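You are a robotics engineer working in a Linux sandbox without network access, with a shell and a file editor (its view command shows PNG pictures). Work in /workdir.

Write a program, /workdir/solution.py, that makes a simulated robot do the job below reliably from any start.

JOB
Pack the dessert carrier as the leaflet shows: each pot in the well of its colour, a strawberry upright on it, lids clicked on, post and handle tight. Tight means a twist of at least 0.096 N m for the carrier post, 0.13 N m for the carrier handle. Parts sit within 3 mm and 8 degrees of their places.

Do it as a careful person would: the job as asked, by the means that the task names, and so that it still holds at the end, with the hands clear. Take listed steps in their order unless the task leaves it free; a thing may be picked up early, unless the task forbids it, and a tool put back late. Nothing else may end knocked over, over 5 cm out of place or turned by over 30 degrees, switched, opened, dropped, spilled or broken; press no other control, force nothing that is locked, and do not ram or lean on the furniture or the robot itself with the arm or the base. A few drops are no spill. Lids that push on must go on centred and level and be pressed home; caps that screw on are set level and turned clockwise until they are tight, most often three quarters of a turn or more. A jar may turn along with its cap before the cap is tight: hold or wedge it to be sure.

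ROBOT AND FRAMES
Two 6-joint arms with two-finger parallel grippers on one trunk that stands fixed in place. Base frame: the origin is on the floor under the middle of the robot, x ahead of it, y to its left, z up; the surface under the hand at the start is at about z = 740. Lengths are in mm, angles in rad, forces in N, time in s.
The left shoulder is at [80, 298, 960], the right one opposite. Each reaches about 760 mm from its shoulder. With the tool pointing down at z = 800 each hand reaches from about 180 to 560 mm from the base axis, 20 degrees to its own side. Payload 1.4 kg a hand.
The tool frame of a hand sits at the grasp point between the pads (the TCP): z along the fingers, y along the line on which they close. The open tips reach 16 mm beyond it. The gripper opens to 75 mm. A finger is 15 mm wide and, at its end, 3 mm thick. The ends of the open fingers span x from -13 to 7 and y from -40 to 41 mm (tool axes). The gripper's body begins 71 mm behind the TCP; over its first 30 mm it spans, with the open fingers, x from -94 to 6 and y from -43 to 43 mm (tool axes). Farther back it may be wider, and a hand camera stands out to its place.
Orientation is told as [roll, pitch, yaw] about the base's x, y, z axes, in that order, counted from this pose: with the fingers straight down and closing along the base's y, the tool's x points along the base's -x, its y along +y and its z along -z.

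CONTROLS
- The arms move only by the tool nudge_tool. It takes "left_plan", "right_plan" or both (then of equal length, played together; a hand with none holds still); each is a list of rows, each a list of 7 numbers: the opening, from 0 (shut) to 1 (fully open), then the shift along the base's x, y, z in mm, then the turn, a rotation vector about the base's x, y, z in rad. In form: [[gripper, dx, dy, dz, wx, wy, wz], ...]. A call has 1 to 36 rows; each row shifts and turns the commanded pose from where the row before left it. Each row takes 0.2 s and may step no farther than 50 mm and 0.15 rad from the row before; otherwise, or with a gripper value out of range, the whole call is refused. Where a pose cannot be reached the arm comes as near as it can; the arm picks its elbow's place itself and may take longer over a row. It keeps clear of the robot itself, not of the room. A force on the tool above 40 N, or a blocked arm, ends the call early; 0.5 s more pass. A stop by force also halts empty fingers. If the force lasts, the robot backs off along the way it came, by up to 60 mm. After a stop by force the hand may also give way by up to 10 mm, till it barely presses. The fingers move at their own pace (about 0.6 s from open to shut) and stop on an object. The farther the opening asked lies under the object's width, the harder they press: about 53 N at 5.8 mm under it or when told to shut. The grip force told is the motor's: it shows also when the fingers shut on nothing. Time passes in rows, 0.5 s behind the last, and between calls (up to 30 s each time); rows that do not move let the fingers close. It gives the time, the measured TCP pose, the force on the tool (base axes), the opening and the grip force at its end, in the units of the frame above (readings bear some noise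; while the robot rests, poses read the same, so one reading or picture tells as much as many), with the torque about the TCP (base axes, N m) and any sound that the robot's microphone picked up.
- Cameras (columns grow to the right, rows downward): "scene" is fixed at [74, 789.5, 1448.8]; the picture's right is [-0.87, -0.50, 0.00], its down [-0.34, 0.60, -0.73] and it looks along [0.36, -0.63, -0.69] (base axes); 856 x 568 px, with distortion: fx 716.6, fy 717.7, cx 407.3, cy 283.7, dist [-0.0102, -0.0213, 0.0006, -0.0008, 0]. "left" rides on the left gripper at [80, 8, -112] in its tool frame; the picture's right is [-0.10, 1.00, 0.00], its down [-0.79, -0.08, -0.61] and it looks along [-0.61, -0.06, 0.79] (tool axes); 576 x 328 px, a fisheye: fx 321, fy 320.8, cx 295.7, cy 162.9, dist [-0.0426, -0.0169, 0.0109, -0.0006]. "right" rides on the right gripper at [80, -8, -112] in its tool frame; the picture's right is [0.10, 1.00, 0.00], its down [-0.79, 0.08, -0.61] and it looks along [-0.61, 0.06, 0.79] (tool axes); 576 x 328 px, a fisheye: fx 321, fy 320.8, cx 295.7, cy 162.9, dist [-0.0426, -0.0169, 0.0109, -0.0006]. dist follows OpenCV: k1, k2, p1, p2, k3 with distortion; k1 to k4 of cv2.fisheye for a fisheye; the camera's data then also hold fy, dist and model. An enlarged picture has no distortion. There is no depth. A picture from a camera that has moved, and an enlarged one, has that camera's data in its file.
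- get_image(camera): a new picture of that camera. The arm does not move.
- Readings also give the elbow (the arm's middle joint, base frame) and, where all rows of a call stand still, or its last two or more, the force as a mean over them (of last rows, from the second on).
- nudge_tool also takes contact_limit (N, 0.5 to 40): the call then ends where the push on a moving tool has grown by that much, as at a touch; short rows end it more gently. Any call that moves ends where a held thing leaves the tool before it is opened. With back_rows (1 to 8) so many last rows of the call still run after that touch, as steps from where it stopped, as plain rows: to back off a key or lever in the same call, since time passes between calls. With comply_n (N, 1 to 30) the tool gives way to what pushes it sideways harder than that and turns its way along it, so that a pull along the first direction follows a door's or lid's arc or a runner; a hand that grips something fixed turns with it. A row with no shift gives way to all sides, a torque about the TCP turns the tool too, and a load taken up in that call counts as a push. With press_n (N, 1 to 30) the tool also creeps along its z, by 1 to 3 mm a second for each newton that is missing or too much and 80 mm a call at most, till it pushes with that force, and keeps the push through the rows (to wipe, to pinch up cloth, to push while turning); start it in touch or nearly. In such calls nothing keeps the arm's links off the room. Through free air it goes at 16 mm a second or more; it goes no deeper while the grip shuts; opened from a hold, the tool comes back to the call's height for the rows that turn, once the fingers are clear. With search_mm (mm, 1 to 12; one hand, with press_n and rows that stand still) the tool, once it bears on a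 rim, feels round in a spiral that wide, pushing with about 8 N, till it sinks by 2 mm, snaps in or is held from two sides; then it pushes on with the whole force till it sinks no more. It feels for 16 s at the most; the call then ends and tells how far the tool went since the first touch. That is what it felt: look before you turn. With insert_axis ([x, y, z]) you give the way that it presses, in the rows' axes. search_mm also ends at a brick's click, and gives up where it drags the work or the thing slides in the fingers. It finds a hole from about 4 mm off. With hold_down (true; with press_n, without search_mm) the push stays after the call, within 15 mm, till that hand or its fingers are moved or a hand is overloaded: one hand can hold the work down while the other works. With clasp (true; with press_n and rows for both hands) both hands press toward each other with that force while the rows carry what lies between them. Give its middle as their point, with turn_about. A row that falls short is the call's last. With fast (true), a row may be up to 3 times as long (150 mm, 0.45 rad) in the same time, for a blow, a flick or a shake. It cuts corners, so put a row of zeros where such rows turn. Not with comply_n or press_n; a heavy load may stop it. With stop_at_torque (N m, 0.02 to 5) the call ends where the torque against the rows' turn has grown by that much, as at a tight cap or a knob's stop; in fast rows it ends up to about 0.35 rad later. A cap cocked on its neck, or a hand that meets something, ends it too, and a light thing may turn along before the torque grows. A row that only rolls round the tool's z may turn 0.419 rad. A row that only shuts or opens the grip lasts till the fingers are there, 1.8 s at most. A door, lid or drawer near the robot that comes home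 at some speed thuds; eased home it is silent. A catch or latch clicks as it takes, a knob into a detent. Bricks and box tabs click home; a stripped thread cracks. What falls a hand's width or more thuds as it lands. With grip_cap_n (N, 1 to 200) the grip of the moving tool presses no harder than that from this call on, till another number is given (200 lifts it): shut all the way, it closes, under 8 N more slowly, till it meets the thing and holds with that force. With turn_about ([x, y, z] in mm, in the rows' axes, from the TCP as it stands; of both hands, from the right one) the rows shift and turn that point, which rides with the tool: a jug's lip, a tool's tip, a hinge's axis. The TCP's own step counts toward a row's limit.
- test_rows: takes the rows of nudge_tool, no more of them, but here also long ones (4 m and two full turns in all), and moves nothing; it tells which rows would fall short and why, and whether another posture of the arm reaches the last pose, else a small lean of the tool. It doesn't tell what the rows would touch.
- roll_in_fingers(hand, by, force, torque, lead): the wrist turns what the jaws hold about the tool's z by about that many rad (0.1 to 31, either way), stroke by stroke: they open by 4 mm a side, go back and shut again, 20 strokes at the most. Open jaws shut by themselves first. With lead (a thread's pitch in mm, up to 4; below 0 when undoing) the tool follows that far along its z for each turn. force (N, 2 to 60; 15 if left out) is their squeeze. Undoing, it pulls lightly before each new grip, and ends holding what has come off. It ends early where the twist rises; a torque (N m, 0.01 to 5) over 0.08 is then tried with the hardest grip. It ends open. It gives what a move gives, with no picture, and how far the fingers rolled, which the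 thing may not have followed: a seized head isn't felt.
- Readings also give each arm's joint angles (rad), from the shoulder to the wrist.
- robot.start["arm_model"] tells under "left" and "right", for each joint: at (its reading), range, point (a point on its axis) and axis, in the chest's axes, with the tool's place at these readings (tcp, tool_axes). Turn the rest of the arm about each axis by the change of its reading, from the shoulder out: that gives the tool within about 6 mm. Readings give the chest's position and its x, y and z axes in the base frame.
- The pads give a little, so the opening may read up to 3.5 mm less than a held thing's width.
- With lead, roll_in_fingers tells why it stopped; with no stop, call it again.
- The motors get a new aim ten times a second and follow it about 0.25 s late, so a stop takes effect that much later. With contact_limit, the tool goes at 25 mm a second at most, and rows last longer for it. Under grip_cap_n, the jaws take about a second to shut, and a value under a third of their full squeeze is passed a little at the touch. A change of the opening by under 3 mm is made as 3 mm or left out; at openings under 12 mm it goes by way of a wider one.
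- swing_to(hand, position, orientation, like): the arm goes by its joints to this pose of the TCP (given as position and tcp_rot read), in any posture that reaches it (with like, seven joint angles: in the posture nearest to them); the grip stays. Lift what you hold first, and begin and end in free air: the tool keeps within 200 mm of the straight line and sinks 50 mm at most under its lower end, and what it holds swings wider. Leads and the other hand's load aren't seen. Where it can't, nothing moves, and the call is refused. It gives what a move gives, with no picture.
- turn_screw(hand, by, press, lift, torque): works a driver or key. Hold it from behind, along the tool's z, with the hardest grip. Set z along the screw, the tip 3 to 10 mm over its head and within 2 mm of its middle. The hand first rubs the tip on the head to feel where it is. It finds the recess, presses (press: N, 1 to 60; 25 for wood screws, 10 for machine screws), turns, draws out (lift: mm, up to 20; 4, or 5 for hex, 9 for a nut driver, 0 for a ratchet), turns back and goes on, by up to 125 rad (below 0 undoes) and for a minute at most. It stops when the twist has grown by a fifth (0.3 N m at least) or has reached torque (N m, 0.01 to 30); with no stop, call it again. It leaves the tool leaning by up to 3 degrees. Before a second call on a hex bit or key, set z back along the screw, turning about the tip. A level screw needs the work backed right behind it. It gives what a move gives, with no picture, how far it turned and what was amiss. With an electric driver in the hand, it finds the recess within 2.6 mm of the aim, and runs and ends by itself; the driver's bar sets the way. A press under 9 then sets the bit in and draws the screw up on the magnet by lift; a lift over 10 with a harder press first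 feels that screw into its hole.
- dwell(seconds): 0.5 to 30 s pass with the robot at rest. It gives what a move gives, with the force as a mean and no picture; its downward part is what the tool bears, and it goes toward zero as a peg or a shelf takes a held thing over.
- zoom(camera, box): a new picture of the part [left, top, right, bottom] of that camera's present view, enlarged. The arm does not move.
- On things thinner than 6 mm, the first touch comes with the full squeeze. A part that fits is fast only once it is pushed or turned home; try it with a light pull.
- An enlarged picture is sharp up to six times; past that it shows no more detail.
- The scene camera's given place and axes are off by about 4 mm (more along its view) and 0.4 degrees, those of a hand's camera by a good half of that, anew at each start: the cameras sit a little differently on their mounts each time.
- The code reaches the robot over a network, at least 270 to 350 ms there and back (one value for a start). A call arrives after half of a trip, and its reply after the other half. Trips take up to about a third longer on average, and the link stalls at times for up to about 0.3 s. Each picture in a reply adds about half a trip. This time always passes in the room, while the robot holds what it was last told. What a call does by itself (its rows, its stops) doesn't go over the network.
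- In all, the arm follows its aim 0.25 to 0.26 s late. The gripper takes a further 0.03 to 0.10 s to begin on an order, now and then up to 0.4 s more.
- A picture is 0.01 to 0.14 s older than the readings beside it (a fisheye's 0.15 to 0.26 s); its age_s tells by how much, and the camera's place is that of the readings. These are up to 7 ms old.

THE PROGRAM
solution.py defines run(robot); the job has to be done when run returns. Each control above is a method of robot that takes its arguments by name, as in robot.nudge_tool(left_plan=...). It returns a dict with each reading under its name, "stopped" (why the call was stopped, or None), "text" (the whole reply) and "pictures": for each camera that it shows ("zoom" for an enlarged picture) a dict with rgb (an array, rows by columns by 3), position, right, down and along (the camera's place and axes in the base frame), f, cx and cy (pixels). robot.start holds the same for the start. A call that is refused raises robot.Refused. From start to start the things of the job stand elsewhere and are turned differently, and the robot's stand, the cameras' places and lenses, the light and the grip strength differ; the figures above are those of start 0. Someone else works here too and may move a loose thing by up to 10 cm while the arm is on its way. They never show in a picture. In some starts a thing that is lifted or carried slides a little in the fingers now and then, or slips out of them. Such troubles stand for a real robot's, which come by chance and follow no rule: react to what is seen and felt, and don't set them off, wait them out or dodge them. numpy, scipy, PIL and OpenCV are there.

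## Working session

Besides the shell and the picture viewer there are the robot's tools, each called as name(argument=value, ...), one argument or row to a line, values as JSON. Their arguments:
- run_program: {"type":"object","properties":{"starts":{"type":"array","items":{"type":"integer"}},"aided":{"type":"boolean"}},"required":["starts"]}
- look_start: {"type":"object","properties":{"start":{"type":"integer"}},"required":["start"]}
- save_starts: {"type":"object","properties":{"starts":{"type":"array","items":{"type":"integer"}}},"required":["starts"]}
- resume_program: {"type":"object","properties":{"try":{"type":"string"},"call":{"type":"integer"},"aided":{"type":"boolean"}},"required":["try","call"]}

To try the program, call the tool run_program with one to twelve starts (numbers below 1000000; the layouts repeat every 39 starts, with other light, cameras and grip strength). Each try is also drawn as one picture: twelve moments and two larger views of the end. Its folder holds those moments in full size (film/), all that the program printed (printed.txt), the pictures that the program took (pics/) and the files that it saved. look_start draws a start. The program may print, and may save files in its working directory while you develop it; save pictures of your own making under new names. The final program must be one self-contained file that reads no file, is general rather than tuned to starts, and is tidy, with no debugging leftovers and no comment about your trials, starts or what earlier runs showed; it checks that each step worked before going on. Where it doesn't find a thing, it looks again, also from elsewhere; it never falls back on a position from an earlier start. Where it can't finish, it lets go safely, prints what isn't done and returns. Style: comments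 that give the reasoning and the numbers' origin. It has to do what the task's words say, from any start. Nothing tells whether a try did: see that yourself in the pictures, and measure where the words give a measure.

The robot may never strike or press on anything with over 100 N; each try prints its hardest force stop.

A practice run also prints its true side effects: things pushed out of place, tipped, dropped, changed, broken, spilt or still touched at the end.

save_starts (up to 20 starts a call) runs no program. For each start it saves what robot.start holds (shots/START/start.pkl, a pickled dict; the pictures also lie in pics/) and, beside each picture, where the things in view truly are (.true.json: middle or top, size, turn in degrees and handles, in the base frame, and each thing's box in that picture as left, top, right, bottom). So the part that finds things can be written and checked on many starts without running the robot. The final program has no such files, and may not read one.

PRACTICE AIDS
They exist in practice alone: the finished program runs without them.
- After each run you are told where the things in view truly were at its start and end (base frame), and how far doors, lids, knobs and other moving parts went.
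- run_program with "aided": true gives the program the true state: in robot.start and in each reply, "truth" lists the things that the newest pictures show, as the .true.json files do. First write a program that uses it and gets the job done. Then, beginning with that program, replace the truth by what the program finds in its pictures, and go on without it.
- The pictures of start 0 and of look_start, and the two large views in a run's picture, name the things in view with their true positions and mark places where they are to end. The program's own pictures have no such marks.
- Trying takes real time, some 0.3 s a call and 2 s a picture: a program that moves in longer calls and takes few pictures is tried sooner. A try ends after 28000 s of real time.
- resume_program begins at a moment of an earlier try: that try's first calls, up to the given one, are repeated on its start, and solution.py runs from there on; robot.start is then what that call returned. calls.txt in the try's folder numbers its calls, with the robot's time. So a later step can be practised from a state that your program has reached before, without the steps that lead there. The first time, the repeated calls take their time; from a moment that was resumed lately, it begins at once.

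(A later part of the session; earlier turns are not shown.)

run_program(
  starts=[380,381,382,383,384,385,386,387,388,389],
)

```text
start 380: the program ran to its end; ended at 1926 s after 867 calls; force stops 0; side effects: none; picture: runs/053_start380/film.png
truly, at the start (base frame, mm): carrier base middle [461.0, -16.0, 754.0], turned -3.0 degrees; strawberry fluff pot middle [694.0, 216.0, 770.0], turned -179.0 degrees; small strawberry middle [598.0, 161.0, 755.0], turned 163.0 degrees; lemon fluff pot middle [456.0, 154.0, 770.0], turned -152.0 degrees; small strawberry middle [317.0, -72.0, 755.0], turned 108.0 degrees; chocolate fluff pot middle [643.0, 1.0, 770.0], turned 42.0 degrees; small strawberry middle [618.0, 285.0, 755.0], turned -75.0 degrees; blueberry fluff pot middle [431.0, 425.0, 770.0], turned -154.0 degrees; small strawberry middle [520.0, 346.0, 755.0], turned -5.0 degrees; cool pack middle [433.0, 260.0, 774.0], turned 167.0 degrees; keeper disc middle [579.0, -237.0, 749.0], turned -4.0 degrees; dome lid middle [416.0, -195.0, 759.0], turned 177.0 degrees; dome lid middle [352.0, -295.0, 759.0], turned -102.0 degrees; dome lid middle [319.0, -196.0, 759.0], turned -88.0 degrees; dome lid middle [685.0, -420.0, 759.0], turned 96.0 degrees; carrier post middle [340.0, -400.0, 808.0], turned -107.0 degrees
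truly, at the end (base frame, mm): carrier base middle [363.0, -40.0, 754.0], turned -3.0 degrees; strawberry fluff pot middle [313.0, -85.0, 785.0], turned -122.0 degrees; small strawberry middle [318.0, 10.0, 822.0], turned 133.0 degrees; lemon fluff pot middle [407.0, -89.0, 785.0], turned -155.0 degrees; small strawberry middle [407.0, -89.0, 822.0], turned 147.0 degrees; chocolate fluff pot middle [412.0, 5.0, 785.0], turned 16.0 degrees; small strawberry middle [413.0, 5.0, 822.0], turned -177.0 degrees; blueberry fluff pot middle [318.0, 9.0, 785.0], turned 142.0 degrees; small strawberry middle [312.0, -84.0, 822.0], turned 1.0 degrees; cool pack middle [362.0, -40.0, 789.0], turned 123.0 degrees; keeper disc middle [362.0, -39.0, 855.0], turned 32.0 degrees; dome lid middle [318.0, 9.0, 826.0], turned 153.0 degrees; dome lid middle [313.0, -85.0, 826.0], turned -66.0 degrees; dome lid middle [407.0, -89.0, 826.0], turned -11.0 degrees; dome lid middle [412.0, 5.0, 826.0], turned 134.0 degrees; carrier handle middle [363.0, -40.0, 886.0], turned -92.0 degrees
The carrier is packed.

start 381: the program ran to its end; ended at 2082 s after 946 calls; force stops 0; side effects: none; picture: runs/053_start381/film.png
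truly, at the start (base frame, mm): carrier base middle [429.0, 33.0, 754.0], turned -91.0 degrees; strawberry fluff pot middle [378.0, 553.0, 770.0], turned -102.0 degrees; small strawberry middle [356.0, 477.0, 755.0], turned 144.0 degrees; lemon fluff pot middle [654.0, 370.0, 770.0], turned 11.0 degrees; small strawberry middle [410.0, 403.0, 755.0], turned 19.0 degrees; chocolate fluff pot middle [568.0, 207.0, 770.0], turned 136.0 degrees; small strawberry middle [410.0, 264.0, 755.0], turned 166.0 degrees; blueberry fluff pot middle [425.0, 184.0, 770.0], turned -24.0 degrees; small strawberry middle [550.0, 409.0, 755.0], turned 1.0 degrees; cool pack middle [475.0, 508.0, 774.0], turned -125.0 degrees; keeper disc middle [536.0, -165.0, 749.0], turned -89.0 degrees; dome lid middle [275.0, 55.0, 759.0], turned 6.0 degrees; dome lid middle [380.0, -428.0, 759.0], turned -19.0 degrees; dome lid middle [350.0, -144.0, 759.0], turned -111.0 degrees; dome lid middle [270.0, -37.0, 759.0], turned -21.0 degrees; carrier post middle [294.0, -320.0, 808.0], turned -90.0 degrees
truly, at the end (base frame, mm): carrier base middle [366.0, 45.0, 754.0], turned -91.0 degrees; strawberry fluff pot middle [320.0, 92.0, 785.0], turned 178.0 degrees; small strawberry middle [318.0, -2.0, 822.0], turned 85.0 degrees; lemon fluff pot middle [318.0, -2.0, 785.0], turned 10.0 degrees; chocolate fluff pot middle [412.0, -2.0, 785.0], turned 125.0 degrees; small strawberry middle [411.0, -4.0, 822.0], turned 16.0 degrees; cool pack middle [366.0, 45.0, 789.0], turned 165.0 degrees; keeper disc middle [366.0, 44.0, 855.0], turned -59.0 degrees; dome lid middle [318.0, -2.0, 826.0], turned 50.0 degrees; dome lid middle [320.0, 92.0, 826.0], turned -149.0 degrees; dome lid middle [412.0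, -2.0, 826.0], turned 40.0 degrees; carrier handle middle [366.0, 45.0, 886.0], turned -159.0 degrees; fruit slate middle [294.0, 325.0, 743.0], turned -90.0 degrees; drying board middle [364.0, -320.0, 750.0], turned -90.0 degrees
The carrier is packed.

start 382: the program ran to its end; ended at 2444 s after 1116 calls; force stops 0; side effects: none; picture: runs/053_start382/film.png
truly, at the start (base frame, mm): carrier base middle [443.0, 61.0, 754.0], turned -91.0 degrees; strawberry fluff pot middle [453.0, 261.0, 770.0], turned -105.0 degrees; small strawberry middle [281.0, 489.0, 755.0], turned -116.0 degrees; lemon fluff pot middle [442.0, 365.0, 770.0], turned 100.0 degrees; small strawberry middle [298.0, 144.0, 755.0], turned -36.0 degrees; chocolate fluff pot middle [597.0, 160.0, 770.0], turned 24.0 degrees; small strawberry middle [369.0, 203.0, 755.0], turned -82.0 degrees; blueberry fluff pot middle [628.0, 277.0, 770.0], turned -15.0 degrees; small strawberry middle [213.0, 306.0, 755.0], turned -139.0 degrees; cool pack middle [396.0, 478.0, 774.0], turned 30.0 degrees; keeper disc middle [532.0, -157.0, 749.0], turned -87.0 degrees; dome lid middle [277.0, 47.0, 759.0], turned -59.0 degrees; dome lid middle [585.0, -310.0, 759.0], turned 62.0 degrees; dome lid middle [383.0, -110.0, 759.0], turned 27.0 degrees; dome lid middle [289.0, -161.0, 759.0], turned -90.0 degrees; carrier post middle [287.0, -324.0, 808.0], turned -85.0 degrees
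truly, at the end (base frame, mm): carrier base middle [419.0, 78.0, 754.0], turned -90.0 degrees; strawberry fluff pot middle [372.0, 126.0, 785.0], turned -134.0 degrees; small strawberry middle [372.0, 30.0, 822.0], turned 173.0 degrees; lemon fluff pot middle [372.0, 31.0, 785.0], turned 129.0 degrees; small strawberry middle [466.0, 31.0, 822.0], turned -24.0 degrees; chocolate fluff pot middle [465.0, 30.0, 785.0], turned 14.0 degrees; blueberry fluff pot middle [466.0, 126.0, 785.0], turned -119.0 degrees; cool pack middle [418.0, 78.0, 789.0], turned -39.0 degrees; keeper disc middle [418.0, 78.0, 855.0], turned -59.0 degrees; dome lid middle [466.0, 126.0, 826.0], turned -25.0 degrees; dome lid middle [465.0, 30.0, 826.0], turned 165.0 degrees; dome lid middle [372.0, 31.0, 826.0], turned 35.0 degrees; dome lid middle [372.0, 126.0, 826.0], turned -57.0 degrees; carrier handle middle [419.0, 78.0, 886.0], turned -146.0 degrees; fruit slate middle [294.0, 325.0, 743.0], turned -90.0 degrees; drying board middle [357.0, -318.0, 750.0], turned -85.0 degrees
The carrier is packed.

start 383: the program ran to its end; ended at 2376 s after 1060 calls; force stops 0; side effects: none; picture: runs/053_start383/film.png
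truly, at the start (base frame, mm): carrier base middle [524.0, 50.0, 754.0], turned -90.0 degrees; strawberry fluff pot middle [561.0, 221.0, 770.0], turned 43.0 degrees; small strawberry middle [481.0, 412.0, 755.0], turned 0.0 degrees; lemon fluff pot middle [578.0, 323.0, 770.0], turned -71.0 degrees; small strawberry middle [358.0, 105.0, 755.0], turned 54.0 degrees; chocolate fluff pot middle [687.0, 13.0, 770.0], turned -109.0 degrees; small strawberry middle [338.0, 459.0, 755.0], turned 38.0 degrees; blueberry fluff pot middle [407.0, 528.0, 770.0], turned -171.0 degrees; small strawberry middle [670.0, 329.0, 755.0], turned -177.0 degrees; cool pack middle [683.0, 187.0, 774.0], turned -9.0 degrees; keeper disc middle [650.0, -166.0, 749.0], turned -92.0 degrees; dome lid middle [399.0, -135.0, 759.0], turned 17.0 degrees; dome lid middle [502.0, -213.0, 759.0], turned 162.0 degrees; dome lid middle [363.0, -3.0, 759.0], turned 144.0 degrees; dome lid middle [650.0, -309.0, 759.0], turned 3.0 degrees; carrier post middle [394.0, -320.0, 808.0], turned -90.0 degrees
truly, at the end (base frame, mm): carrier base middle [401.0, 75.0, 754.0], turned -90.0 degrees; strawberry fluff pot middle [353.0, 122.0, 785.0], turned 13.0 degrees; lemon fluff pot middle [353.0, 28.0, 785.0], turned -41.0 degrees; chocolate fluff pot middle [447.0, 28.0, 785.0], turned -69.0 degrees; small strawberry middle [353.0, 28.0, 822.0], turned -23.0 degrees; small strawberry middle [448.0, 27.0, 822.0], turned -159.0 degrees; cool pack middle [400.0, 75.0, 789.0], turned -30.0 degrees; keeper disc middle [401.0, 76.0, 855.0], turned -84.0 degrees; dome lid middle [353.0, 28.0, 826.0], turned -159.0 degrees; dome lid middle [353.0, 122.0, 826.0], turned 105.0 degrees; dome lid middle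 [447.0, 28.0, 826.0], turned 104.0 degrees; carrier handle middle [401.0, 75.0, 886.0], turned 34.0 degrees; fruit slate middle [390.0, 325.0, 743.0], turned -92.0 degrees; drying board middle [463.0, -320.0, 750.0], turned -90.0 degrees
The carrier is packed.

start 384: the program ran to its end; ended at 2014 s after 921 calls; force stops 0; side effects: none; picture: runs/053_start384/film.png
truly, at the start (base frame, mm): carrier base middle [626.0, 54.0, 754.0], turned -88.0 degrees; strawberry fluff pot middle [377.0, 128.0, 770.0], turned -20.0 degrees; small strawberry middle [496.0, 521.0, 755.0], turned 134.0 degrees; lemon fluff pot middle [536.0, 347.0, 770.0], turned -4.0 degrees; small strawberry middle [432.0, 487.0, 755.0], turned -163.0 degrees; chocolate fluff pot middle [551.0, 254.0, 770.0], turned -26.0 degrees; small strawberry middle [488.0, 449.0, 755.0], turned 148.0 degrees; blueberry fluff pot middle [675.0, 278.0, 770.0], turned 98.0 degrees; small strawberry middle [465.0, 119.0, 755.0], turned -156.0 degrees; cool pack middle [629.0, 409.0, 774.0], turned -67.0 degrees; keeper disc middle [648.0, -209.0, 749.0], turned -73.0 degrees; dome lid middle [460.0, 15.0, 759.0], turned 10.0 degrees; dome lid middle [370.0, 31.0, 759.0], turned -111.0 degrees; dome lid middle [375.0, -139.0, 759.0], turned -112.0 degrees; dome lid middle [467.0, -232.0, 759.0], turned -101.0 degrees; carrier post middle [389.0, -364.0, 808.0], turned -90.0 degrees
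truly, at the end (base frame, mm): carrier base middle [393.0, 106.0, 754.0], turned -89.0 degrees; strawberry fluff pot middle [344.0, 152.0, 785.0], turned -18.0 degrees; small strawberry middle [440.0, 60.0, 822.0], turned 154.0 degrees; lemon fluff pot middle [346.0, 58.0, 785.0], turned 27.0 degrees; small strawberry middle [346.0, 57.0, 822.0], turned 138.0 degrees; chocolate fluff pot middle [440.0, 60.0, 785.0], turned -35.0 degrees; blueberry fluff pot middle [438.0, 155.0, 785.0], turned 9.0 degrees; cool pack middle [392.0, 106.0, 789.0], turned -107.0 degrees; keeper disc middle [392.0, 106.0, 855.0], turned -32.0 degrees; dome lid middle [344.0, 152.0, 826.0], turned 22.0 degrees; dome lid middle [440.0, 60.0, 826.0], turned -61.0 degrees; dome lid middle [346.0, 58.0, 826.0], turned -59.0 degrees; carrier handle middle [393.0, 106.0, 886.0], turned -166.0 degrees; fruit slate middle [394.0, 325.0, 743.0], turned -90.0 degrees; drying board middle [459.0, -365.0, 750.0], turned -90.0 degrees
The carrier is packed.

start 385: the program ran to its end; ended at 1981 s after 898 calls; force stops 0; side effects: none; picture: runs/053_start385/film.png
truly, at the start (base frame, mm): carrier base middle [451.0, -24.0, 754.0], turned -88.0 degrees; strawberry fluff pot middle [485.0, 182.0, 770.0], turned 34.0 degrees; small strawberry middle [445.0, 444.0, 755.0], turned -154.0 degrees; lemon fluff pot middle [665.0, 252.0, 770.0], turned -74.0 degrees; small strawberry middle [239.0, 310.0, 761.0], turned 150.0 degrees; chocolate fluff pot middle [516.0, 297.0, 770.0], turned 73.0 degrees; small strawberry middle [387.0, 405.0, 755.0], turned 104.0 degrees; blueberry fluff pot middle [601.0, 15.0, 770.0], turned 176.0 degrees; small strawberry middle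 [394.0, 133.0, 755.0], turned -45.0 degrees; cool pack middle [305.0, 468.0, 774.0], turned 130.0 degrees; keeper disc middle [527.0, -253.0, 749.0], turned -93.0 degrees; dome lid middle [268.0, -42.0, 759.0], turned 132.0 degrees; dome lid middle [286.0, -263.0, 759.0], turned -26.0 degrees; dome lid middle [391.0, -182.0, 759.0], turned -88.0 degrees; dome lid middle [385.0, -286.0, 759.0], turned -92.0 degrees; carrier post middle [416.0, -438.0, 808.0], turned -74.0 degrees
truly, at the end (base frame, mm): carrier base middle [365.0, -37.0, 754.0], turned -88.0 degrees; strawberry fluff pot middle [317.0, 9.0, 785.0], turned 6.0 degrees; small strawberry middle [316.0, 8.0, 822.0], turned 150.0 degrees; lemon fluff pot middle [320.0, -86.0, 785.0], turned -51.0 degrees; small strawberry middle [416.0, -82.0, 822.0], turned 144.0 degrees; chocolate fluff pot middle [415.0, -82.0, 785.0], turned 7.0 degrees; small strawberry middle [411.0, 11.0, 822.0], turned 24.0 degrees; blueberry fluff pot middle [410.0, 12.0, 785.0], turned 46.0 degrees; small strawberry middle [320.0, -85.0, 822.0], turned -43.0 degrees; cool pack middle [365.0, -37.0, 789.0], turned 52.0 degrees; keeper disc middle [365.0, -37.0, 855.0], turned -64.0 degrees; dome lid middle [317.0, 9.0, 826.0], turned 135.0 degrees; dome lid middle [410.0, 12.0, 826.0], turned -73.0 degrees; dome lid middle [415.0, -82.0, 826.0], turned -58.0 degrees; dome lid middle [320.0, -86.0, 826.0], turned -51.0 degrees; carrier post middle [365.0, -37.0, 816.0], turned 88.0 degrees
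The carrier is packed.

start 386: the program ran to its end; ended at 2418 s after 1081 calls; force stops 0; side effects: none; picture: runs/053_start386/film.png
truly, at the start (base frame, mm): carrier base middle [511.0, 102.0, 754.0], turned -86.0 degrees; strawberry fluff pot middle [687.0, 387.0, 770.0], turned 91.0 degrees; small strawberry middle [367.0, 224.0, 755.0], turned 44.0 degrees; lemon fluff pot middle [676.0, 147.0, 770.0], turned -128.0 degrees; small strawberry middle [727.0, 476.0, 755.0], turned -169.0 degrees; chocolate fluff pot middle [662.0, 259.0, 770.0], turned -74.0 degrees; small strawberry middle [523.0, 370.0, 755.0], turned -87.0 degrees; blueberry fluff pot middle [560.0, 454.0, 770.0], turned 38.0 degrees; small strawberry middle [531.0, 530.0, 755.0], turned 172.0 degrees; cool pack middle [384.0, 537.0, 774.0], turned 118.0 degrees; keeper disc middle [607.0, -108.0, 749.0], turned -88.0 degrees; dome lid middle [440.0, -56.0, 759.0], turned -29.0 degrees; dome lid middle [358.0, -171.0, 759.0], turned 32.0 degrees; dome lid middle [361.0, 102.0, 759.0], turned -1.0 degrees; dome lid middle [671.0, -302.0, 759.0], turned -65.0 degrees; carrier post middle [386.0, -276.0, 808.0], turned -107.0 degrees
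truly, at the end (base frame, mm): carrier base middle [402.0, 82.0, 754.0], turned -84.0 degrees; strawberry fluff pot middle [350.0, 124.0, 785.0], turned 18.0 degrees; small strawberry middle [360.0, 28.0, 822.0], turned 19.0 degrees; lemon fluff pot middle [359.0, 30.0, 785.0], turned -33.0 degrees; small strawberry middle [453.0, 40.0, 822.0], turned -135.0 degrees; chocolate fluff pot middle [453.0, 40.0, 785.0], turned -98.0 degrees; cool pack middle [401.0, 82.0, 789.0], turned 44.0 degrees; keeper disc middle [402.0, 81.0, 855.0], turned -63.0 degrees; dome lid middle [359.0, 30.0, 826.0], turned 58.0 degrees; dome lid middle [350.0, 124.0, 826.0], turned 6.0 degrees; dome lid middle [453.0, 40.0, 826.0], turned 9.0 degrees; carrier handle middle [402.0, 82.0, 886.0], turned -149.0 degrees; fruit slate middle [394.0, 375.0, 743.0], turned -90.0 degrees; drying board middle [453.0, -297.0, 750.0], turned -107.0 degrees
The carrier is packed.

start 387: the program ran to its end; ended at 1100 s after 485 calls; force stops 0; side effects: none; picture: runs/053_start387/film.png
truly, at the start (base frame, mm): carrier base middle [474.0, 0.0, 754.0], turned -90.0 degrees; strawberry fluff pot middle [551.0, 148.0, 770.0], turned -12.0 degrees; small strawberry middle [289.0, 104.0, 755.0], turned 104.0 degrees; lemon fluff pot middle [496.0, 235.0, 770.0], turned -104.0 degrees; small strawberry middle [399.0, 493.0, 755.0], turned 78.0 degrees; chocolate fluff pot middle [631.0, 62.0, 770.0], turned -34.0 degrees; small strawberry middle [312.0, 33.0, 755.0], turned -14.0 degrees; blueberry fluff pot middle [692.0, 283.0, 770.0], turned 124.0 degrees; small strawberry middle [440.0, 137.0, 755.0], turned 57.0 degrees; cool pack middle [489.0, 426.0, 774.0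], turned 50.0 degrees; keeper disc middle [584.0, -224.0, 749.0], turned 179.0 degrees; dome lid middle [388.0, -302.0, 759.0], turned 108.0 degrees; dome lid middle [612.0, -393.0, 759.0], turned 154.0 degrees; dome lid middle [400.0, -211.0, 759.0], turned -105.0 degrees; dome lid middle [325.0, -98.0, 759.0], turned 4.0 degrees; carrier post middle [314.0, -403.0, 808.0], turned -90.0 degrees
truly, at the end (base frame, mm): carrier base middle [375.0, -42.0, 758.0], turned -89.0 degrees; strawberry fluff pot middle [326.0, 5.0, 787.0], turned -41.0 degrees; small strawberry middle [289.0, 104.0, 755.0], turned 104.0 degrees; lemon fluff pot middle [328.0, -90.0, 789.0], turned -52.0 degrees; small strawberry middle [399.0, 493.0, 755.0], turned 78.0 degrees; chocolate fluff pot middle [631.0, 62.0, 770.0], turned -34.0 degrees; small strawberry middle [445.0, -265.0, 755.0], turned -74.0 degrees; blueberry fluff pot middle [383.0, -186.0, 770.0], turned 32.0 degrees; small strawberry middle [440.0, 137.0, 755.0], turned 57.0 degrees; cool pack middle [373.0, -41.0, 793.0], turned -18.0 degrees; keeper disc middle [584.0, -224.0, 749.0], turned 179.0 degrees; dome lid middle [388.0, -302.0, 759.0], turned 108.0 degrees; dome lid middle [612.0, -393.0, 759.0], turned 154.0 degrees; dome lid middle [465.0, -162.0, 760.0], turned -109.0 degrees; dome lid middle [389.0, -490.0, 759.0], turned -65.0 degrees; carrier post middle [374.0, -41.0, 819.0], turned 61.0 degrees
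Stopped because the carrier base is not where it was. Not done: put the purple pot in its well; put the brown pot in its well; put a strawberry on the yellow pot; put a strawberry on the pink pot; put a strawberry on the purple pot; put a strawberry on the brown pot; click a lid onto the yellow pot; click a lid onto the pink pot; click a lid onto the purple pot; click a lid onto the brown pot; put the keeper disc on; put the handle on; tighten the handle; draw the hands back.

start 388: the program ran to its end; ended at 536 s after 233 calls; force stops 0; side effects: fc post is still touched; picture: runs/053_start388/film.png
truly, at the start (base frame, mm): carrier base middle [465.0, 32.0, 754.0], turned 88.0 degrees; strawberry fluff pot middle [454.0, 197.0, 770.0], turned 94.0 degrees; small strawberry middle [482.0, 349.0, 755.0], turned -83.0 degrees; lemon fluff pot middle [476.0, 422.0, 770.0], turned -114.0 degrees; small strawberry middle [339.0, 518.0, 755.0], turned -174.0 degrees; chocolate fluff pot middle [540.0, 241.0, 770.0], turned -52.0 degrees; small strawberry middle [429.0, 311.0, 755.0], turned 27.0 degrees; blueberry fluff pot middle [476.0, 544.0, 770.0], turned 29.0 degrees; small strawberry middle [321.0, 65.0, 755.0], turned -148.0 degrees; cool pack middle [605.0, 347.0, 774.0], turned 175.0 degrees; keeper disc middle [594.0, -172.0, 749.0], turned -91.0 degrees; dome lid middle [619.0, -340.0, 759.0], turned -62.0 degrees; dome lid middle [308.0, -8.0, 759.0], turned 107.0 degrees; dome lid middle [347.0, -148.0, 759.0], turned 162.0 degrees; dome lid middle [436.0, -138.0, 759.0], turned -84.0 degrees; carrier post middle [347.0, -311.0, 808.0], turned -91.0 degrees
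truly, at the end (base frame, mm): carrier base middle [369.0, 45.0, 754.0], turned 88.0 degrees; strawberry fluff pot middle [454.0, 197.0, 770.0], turned 94.0 degrees; small strawberry middle [482.0, 349.0, 755.0], turned -83.0 degrees; lemon fluff pot middle [476.0, 422.0, 770.0], turned -114.0 degrees; small strawberry middle [339.0, 518.0, 755.0], turned -174.0 degrees; chocolate fluff pot middle [540.0, 241.0, 770.0], turned -52.0 degrees; small strawberry middle [429.0, 311.0, 755.0], turned 27.0 degrees; blueberry fluff pot middle [476.0, 544.0, 770.0], turned 29.0 degrees; small strawberry middle [432.0, -212.0, 755.0], turned 172.0 degrees; cool pack middle [605.0, 347.0, 774.0], turned 175.0 degrees; keeper disc middle [594.0, -172.0, 749.0], turned -91.0 degrees; dome lid middle [619.0, -340.0, 759.0], turned -62.0 degrees; dome lid middle [392.0, -482.0, 759.0], turned 27.0 degrees; dome lid middle [347.0, -148.0, 759.0], turned 162.0 degrees; dome lid middle [436.0, -138.0, 759.0], turned -84.0 degrees; carrier post middle [267.0, -223.0, 1006.0], turned -5.0 degrees
The hands could not be drawn back: there is no room to put the post down.
Stopped because there is no room to put the post down. Not done: put the post on; tighten the post; put the cool pack over the post; put the yellow pot in its well; put the pink pot in its well; put the purple pot in its well; put the brown pot in its well; put a strawberry on the yellow pot; put a strawberry on the pink pot; put a strawberry on the purple pot; put a strawberry on the brown pot; click a lid onto the yellow pot; click a lid onto the pink pot; click a lid onto the purple pot; click a lid onto the brown pot; put the keeper disc on; put the handle on; tighten the handle; draw the hands back.

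start 389: the program ran to its end; ended at 2352 s after 1086 calls; force stops 0; side effects: none; picture: runs/053_start389/film.png
truly, at the start (base frame, mm): carrier base middle [424.0, -100.0, 754.0], turned -90.0 degrees; strawberry fluff pot middle [505.0, 161.0, 770.0], turned 10.0 degrees; small strawberry middle [425.0, 375.0, 755.0], turned -113.0 degrees; lemon fluff pot middle [582.0, -42.0, 770.0], turned -128.0 degrees; small strawberry middle [403.0, 121.0, 755.0], turned -126.0 degrees; chocolate fluff pot middle [658.0, 201.0, 770.0], turned 22.0 degrees; small strawberry middle [311.0, 366.0, 755.0], turned -140.0 degrees; blueberry fluff pot middle [522.0, 49.0, 770.0], turned 102.0 degrees; small strawberry middle [445.0, 56.0, 755.0], turned 162.0 degrees; cool pack middle [415.0, 293.0, 774.0], turned 23.0 degrees; keeper disc middle [534.0, -344.0, 749.0], turned -92.0 degrees; dome lid middle [291.0, -283.0, 759.0], turned -167.0 degrees; dome lid middle [353.0, -384.0, 759.0], turned -101.0 degrees; dome lid middle [381.0, -284.0, 759.0], turned -79.0 degrees; dome lid middle [270.0, -95.0, 759.0], turned 55.0 degrees; carrier post middle [386.0, -492.0, 808.0], turned -103.0 degrees
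truly, at the end (base frame, mm): carrier base middle [424.0, -100.0, 754.0], turned -90.0 degrees; strawberry fluff pot middle [376.0, -53.0, 785.0], turned -19.0 degrees; lemon fluff pot middle [376.0, -147.0, 785.0], turned -89.0 degrees; small strawberry middle [377.0, -54.0, 822.0], turned -150.0 degrees; chocolate fluff pot middle [470.0, -148.0, 785.0], turned 62.0 degrees; blueberry fluff pot middle [471.0, -53.0, 785.0], turned 32.0 degrees; small strawberry middle [377.0, -148.0, 822.0], turned 160.0 degrees; keeper disc middle [424.0, -100.0, 855.0], turned -54.0 degrees; dome lid middle [470.0, -148.0, 826.0], turned -107.0 degrees; dome lid middle [471.0, -53.0, 826.0], turned -89.0 degrees; dome lid middle [376.0, -147.0, 826.0], turned -39.0 degrees; dome lid middle [376.0, -53.0, 826.0], turned 95.0 degrees; carrier handle middle [424.0, -100.0, 886.0], turned 74.0 degrees; drying board middle [455.0, -507.0, 750.0], turned -103.0 degrees; fruit slate middle [294.0, 175.0, 743.0], turned -90.0 degrees
The carrier is packed.
```

```bash
cd /workdir; ls runs | tail -12; cat runs/053_start388/printed.txt; tail -25 runs/053_start388/calls.txt | cut -c1-260; cat runs/053_start387/printed.txt
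```

```text
052_start378
052_start379
053_start380
053_start381
053_start382
053_start383
053_start384
053_start385
053_start386
053_start387
053_start388
053_start389
The hands could not be drawn back: there is no room to put the post down.
Stopped because there is no room to put the post down. Not done: put the post on; tighten the post; put the cool pack over the post; put the yellow pot in its well; put the pink pot in its well; put the purple pot in its well; put the brown pot in its well; put a strawberry on the yellow pot; put a strawberry on the pink pot; put a strawberry on the purple pot; put a strawberry on the brown pot; click a lid onto the yellow pot; click a lid onto the pink pot; click a lid onto the purple pot; click a lid onto the brown pot; put the keeper disc on; put the handle on; tighten the handle; draw the hands back.
209 488.9 s nudge_tool
210 489.3 s get_image
211 492.6 s nudge_tool
212 493.0 s get_image
213 496.2 s nudge_tool
214 496.7 s get_image
215 500.3 s nudge_tool
216 500.8 s get_image
217 504.1 s nudge_tool
218 504.4 s get_image
219 509.7 s nudge_tool
220 513.1 s nudge_tool
221 513.5 s get_image
222 516.8 s nudge_tool
223 517.1 s get_image
224 520.2 s nudge_tool
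225 520.6 s get_image
226 523.9 s nudge_tool
227 524.4 s get_image
228 527.5 s nudge_tool
229 527.9 s get_image
230 531.4 s nudge_tool
231 531.8 s get_image
232 535.1 s nudge_tool
233 535.5 s get_image
Stopped because the carrier base is not where it was. Not done: put the purple pot in its well; put the brown pot in its well; put a strawberry on the yellow pot; put a strawberry on the pink pot; put a strawberry on the purple pot; put a strawberry on the brown pot; click a lid onto the yellow pot; click a lid onto the pink pot; click a lid onto the purple pot; click a lid onto the brown pot; put the keeper disc on; put the handle on; tighten the handle; draw the hands back.
```

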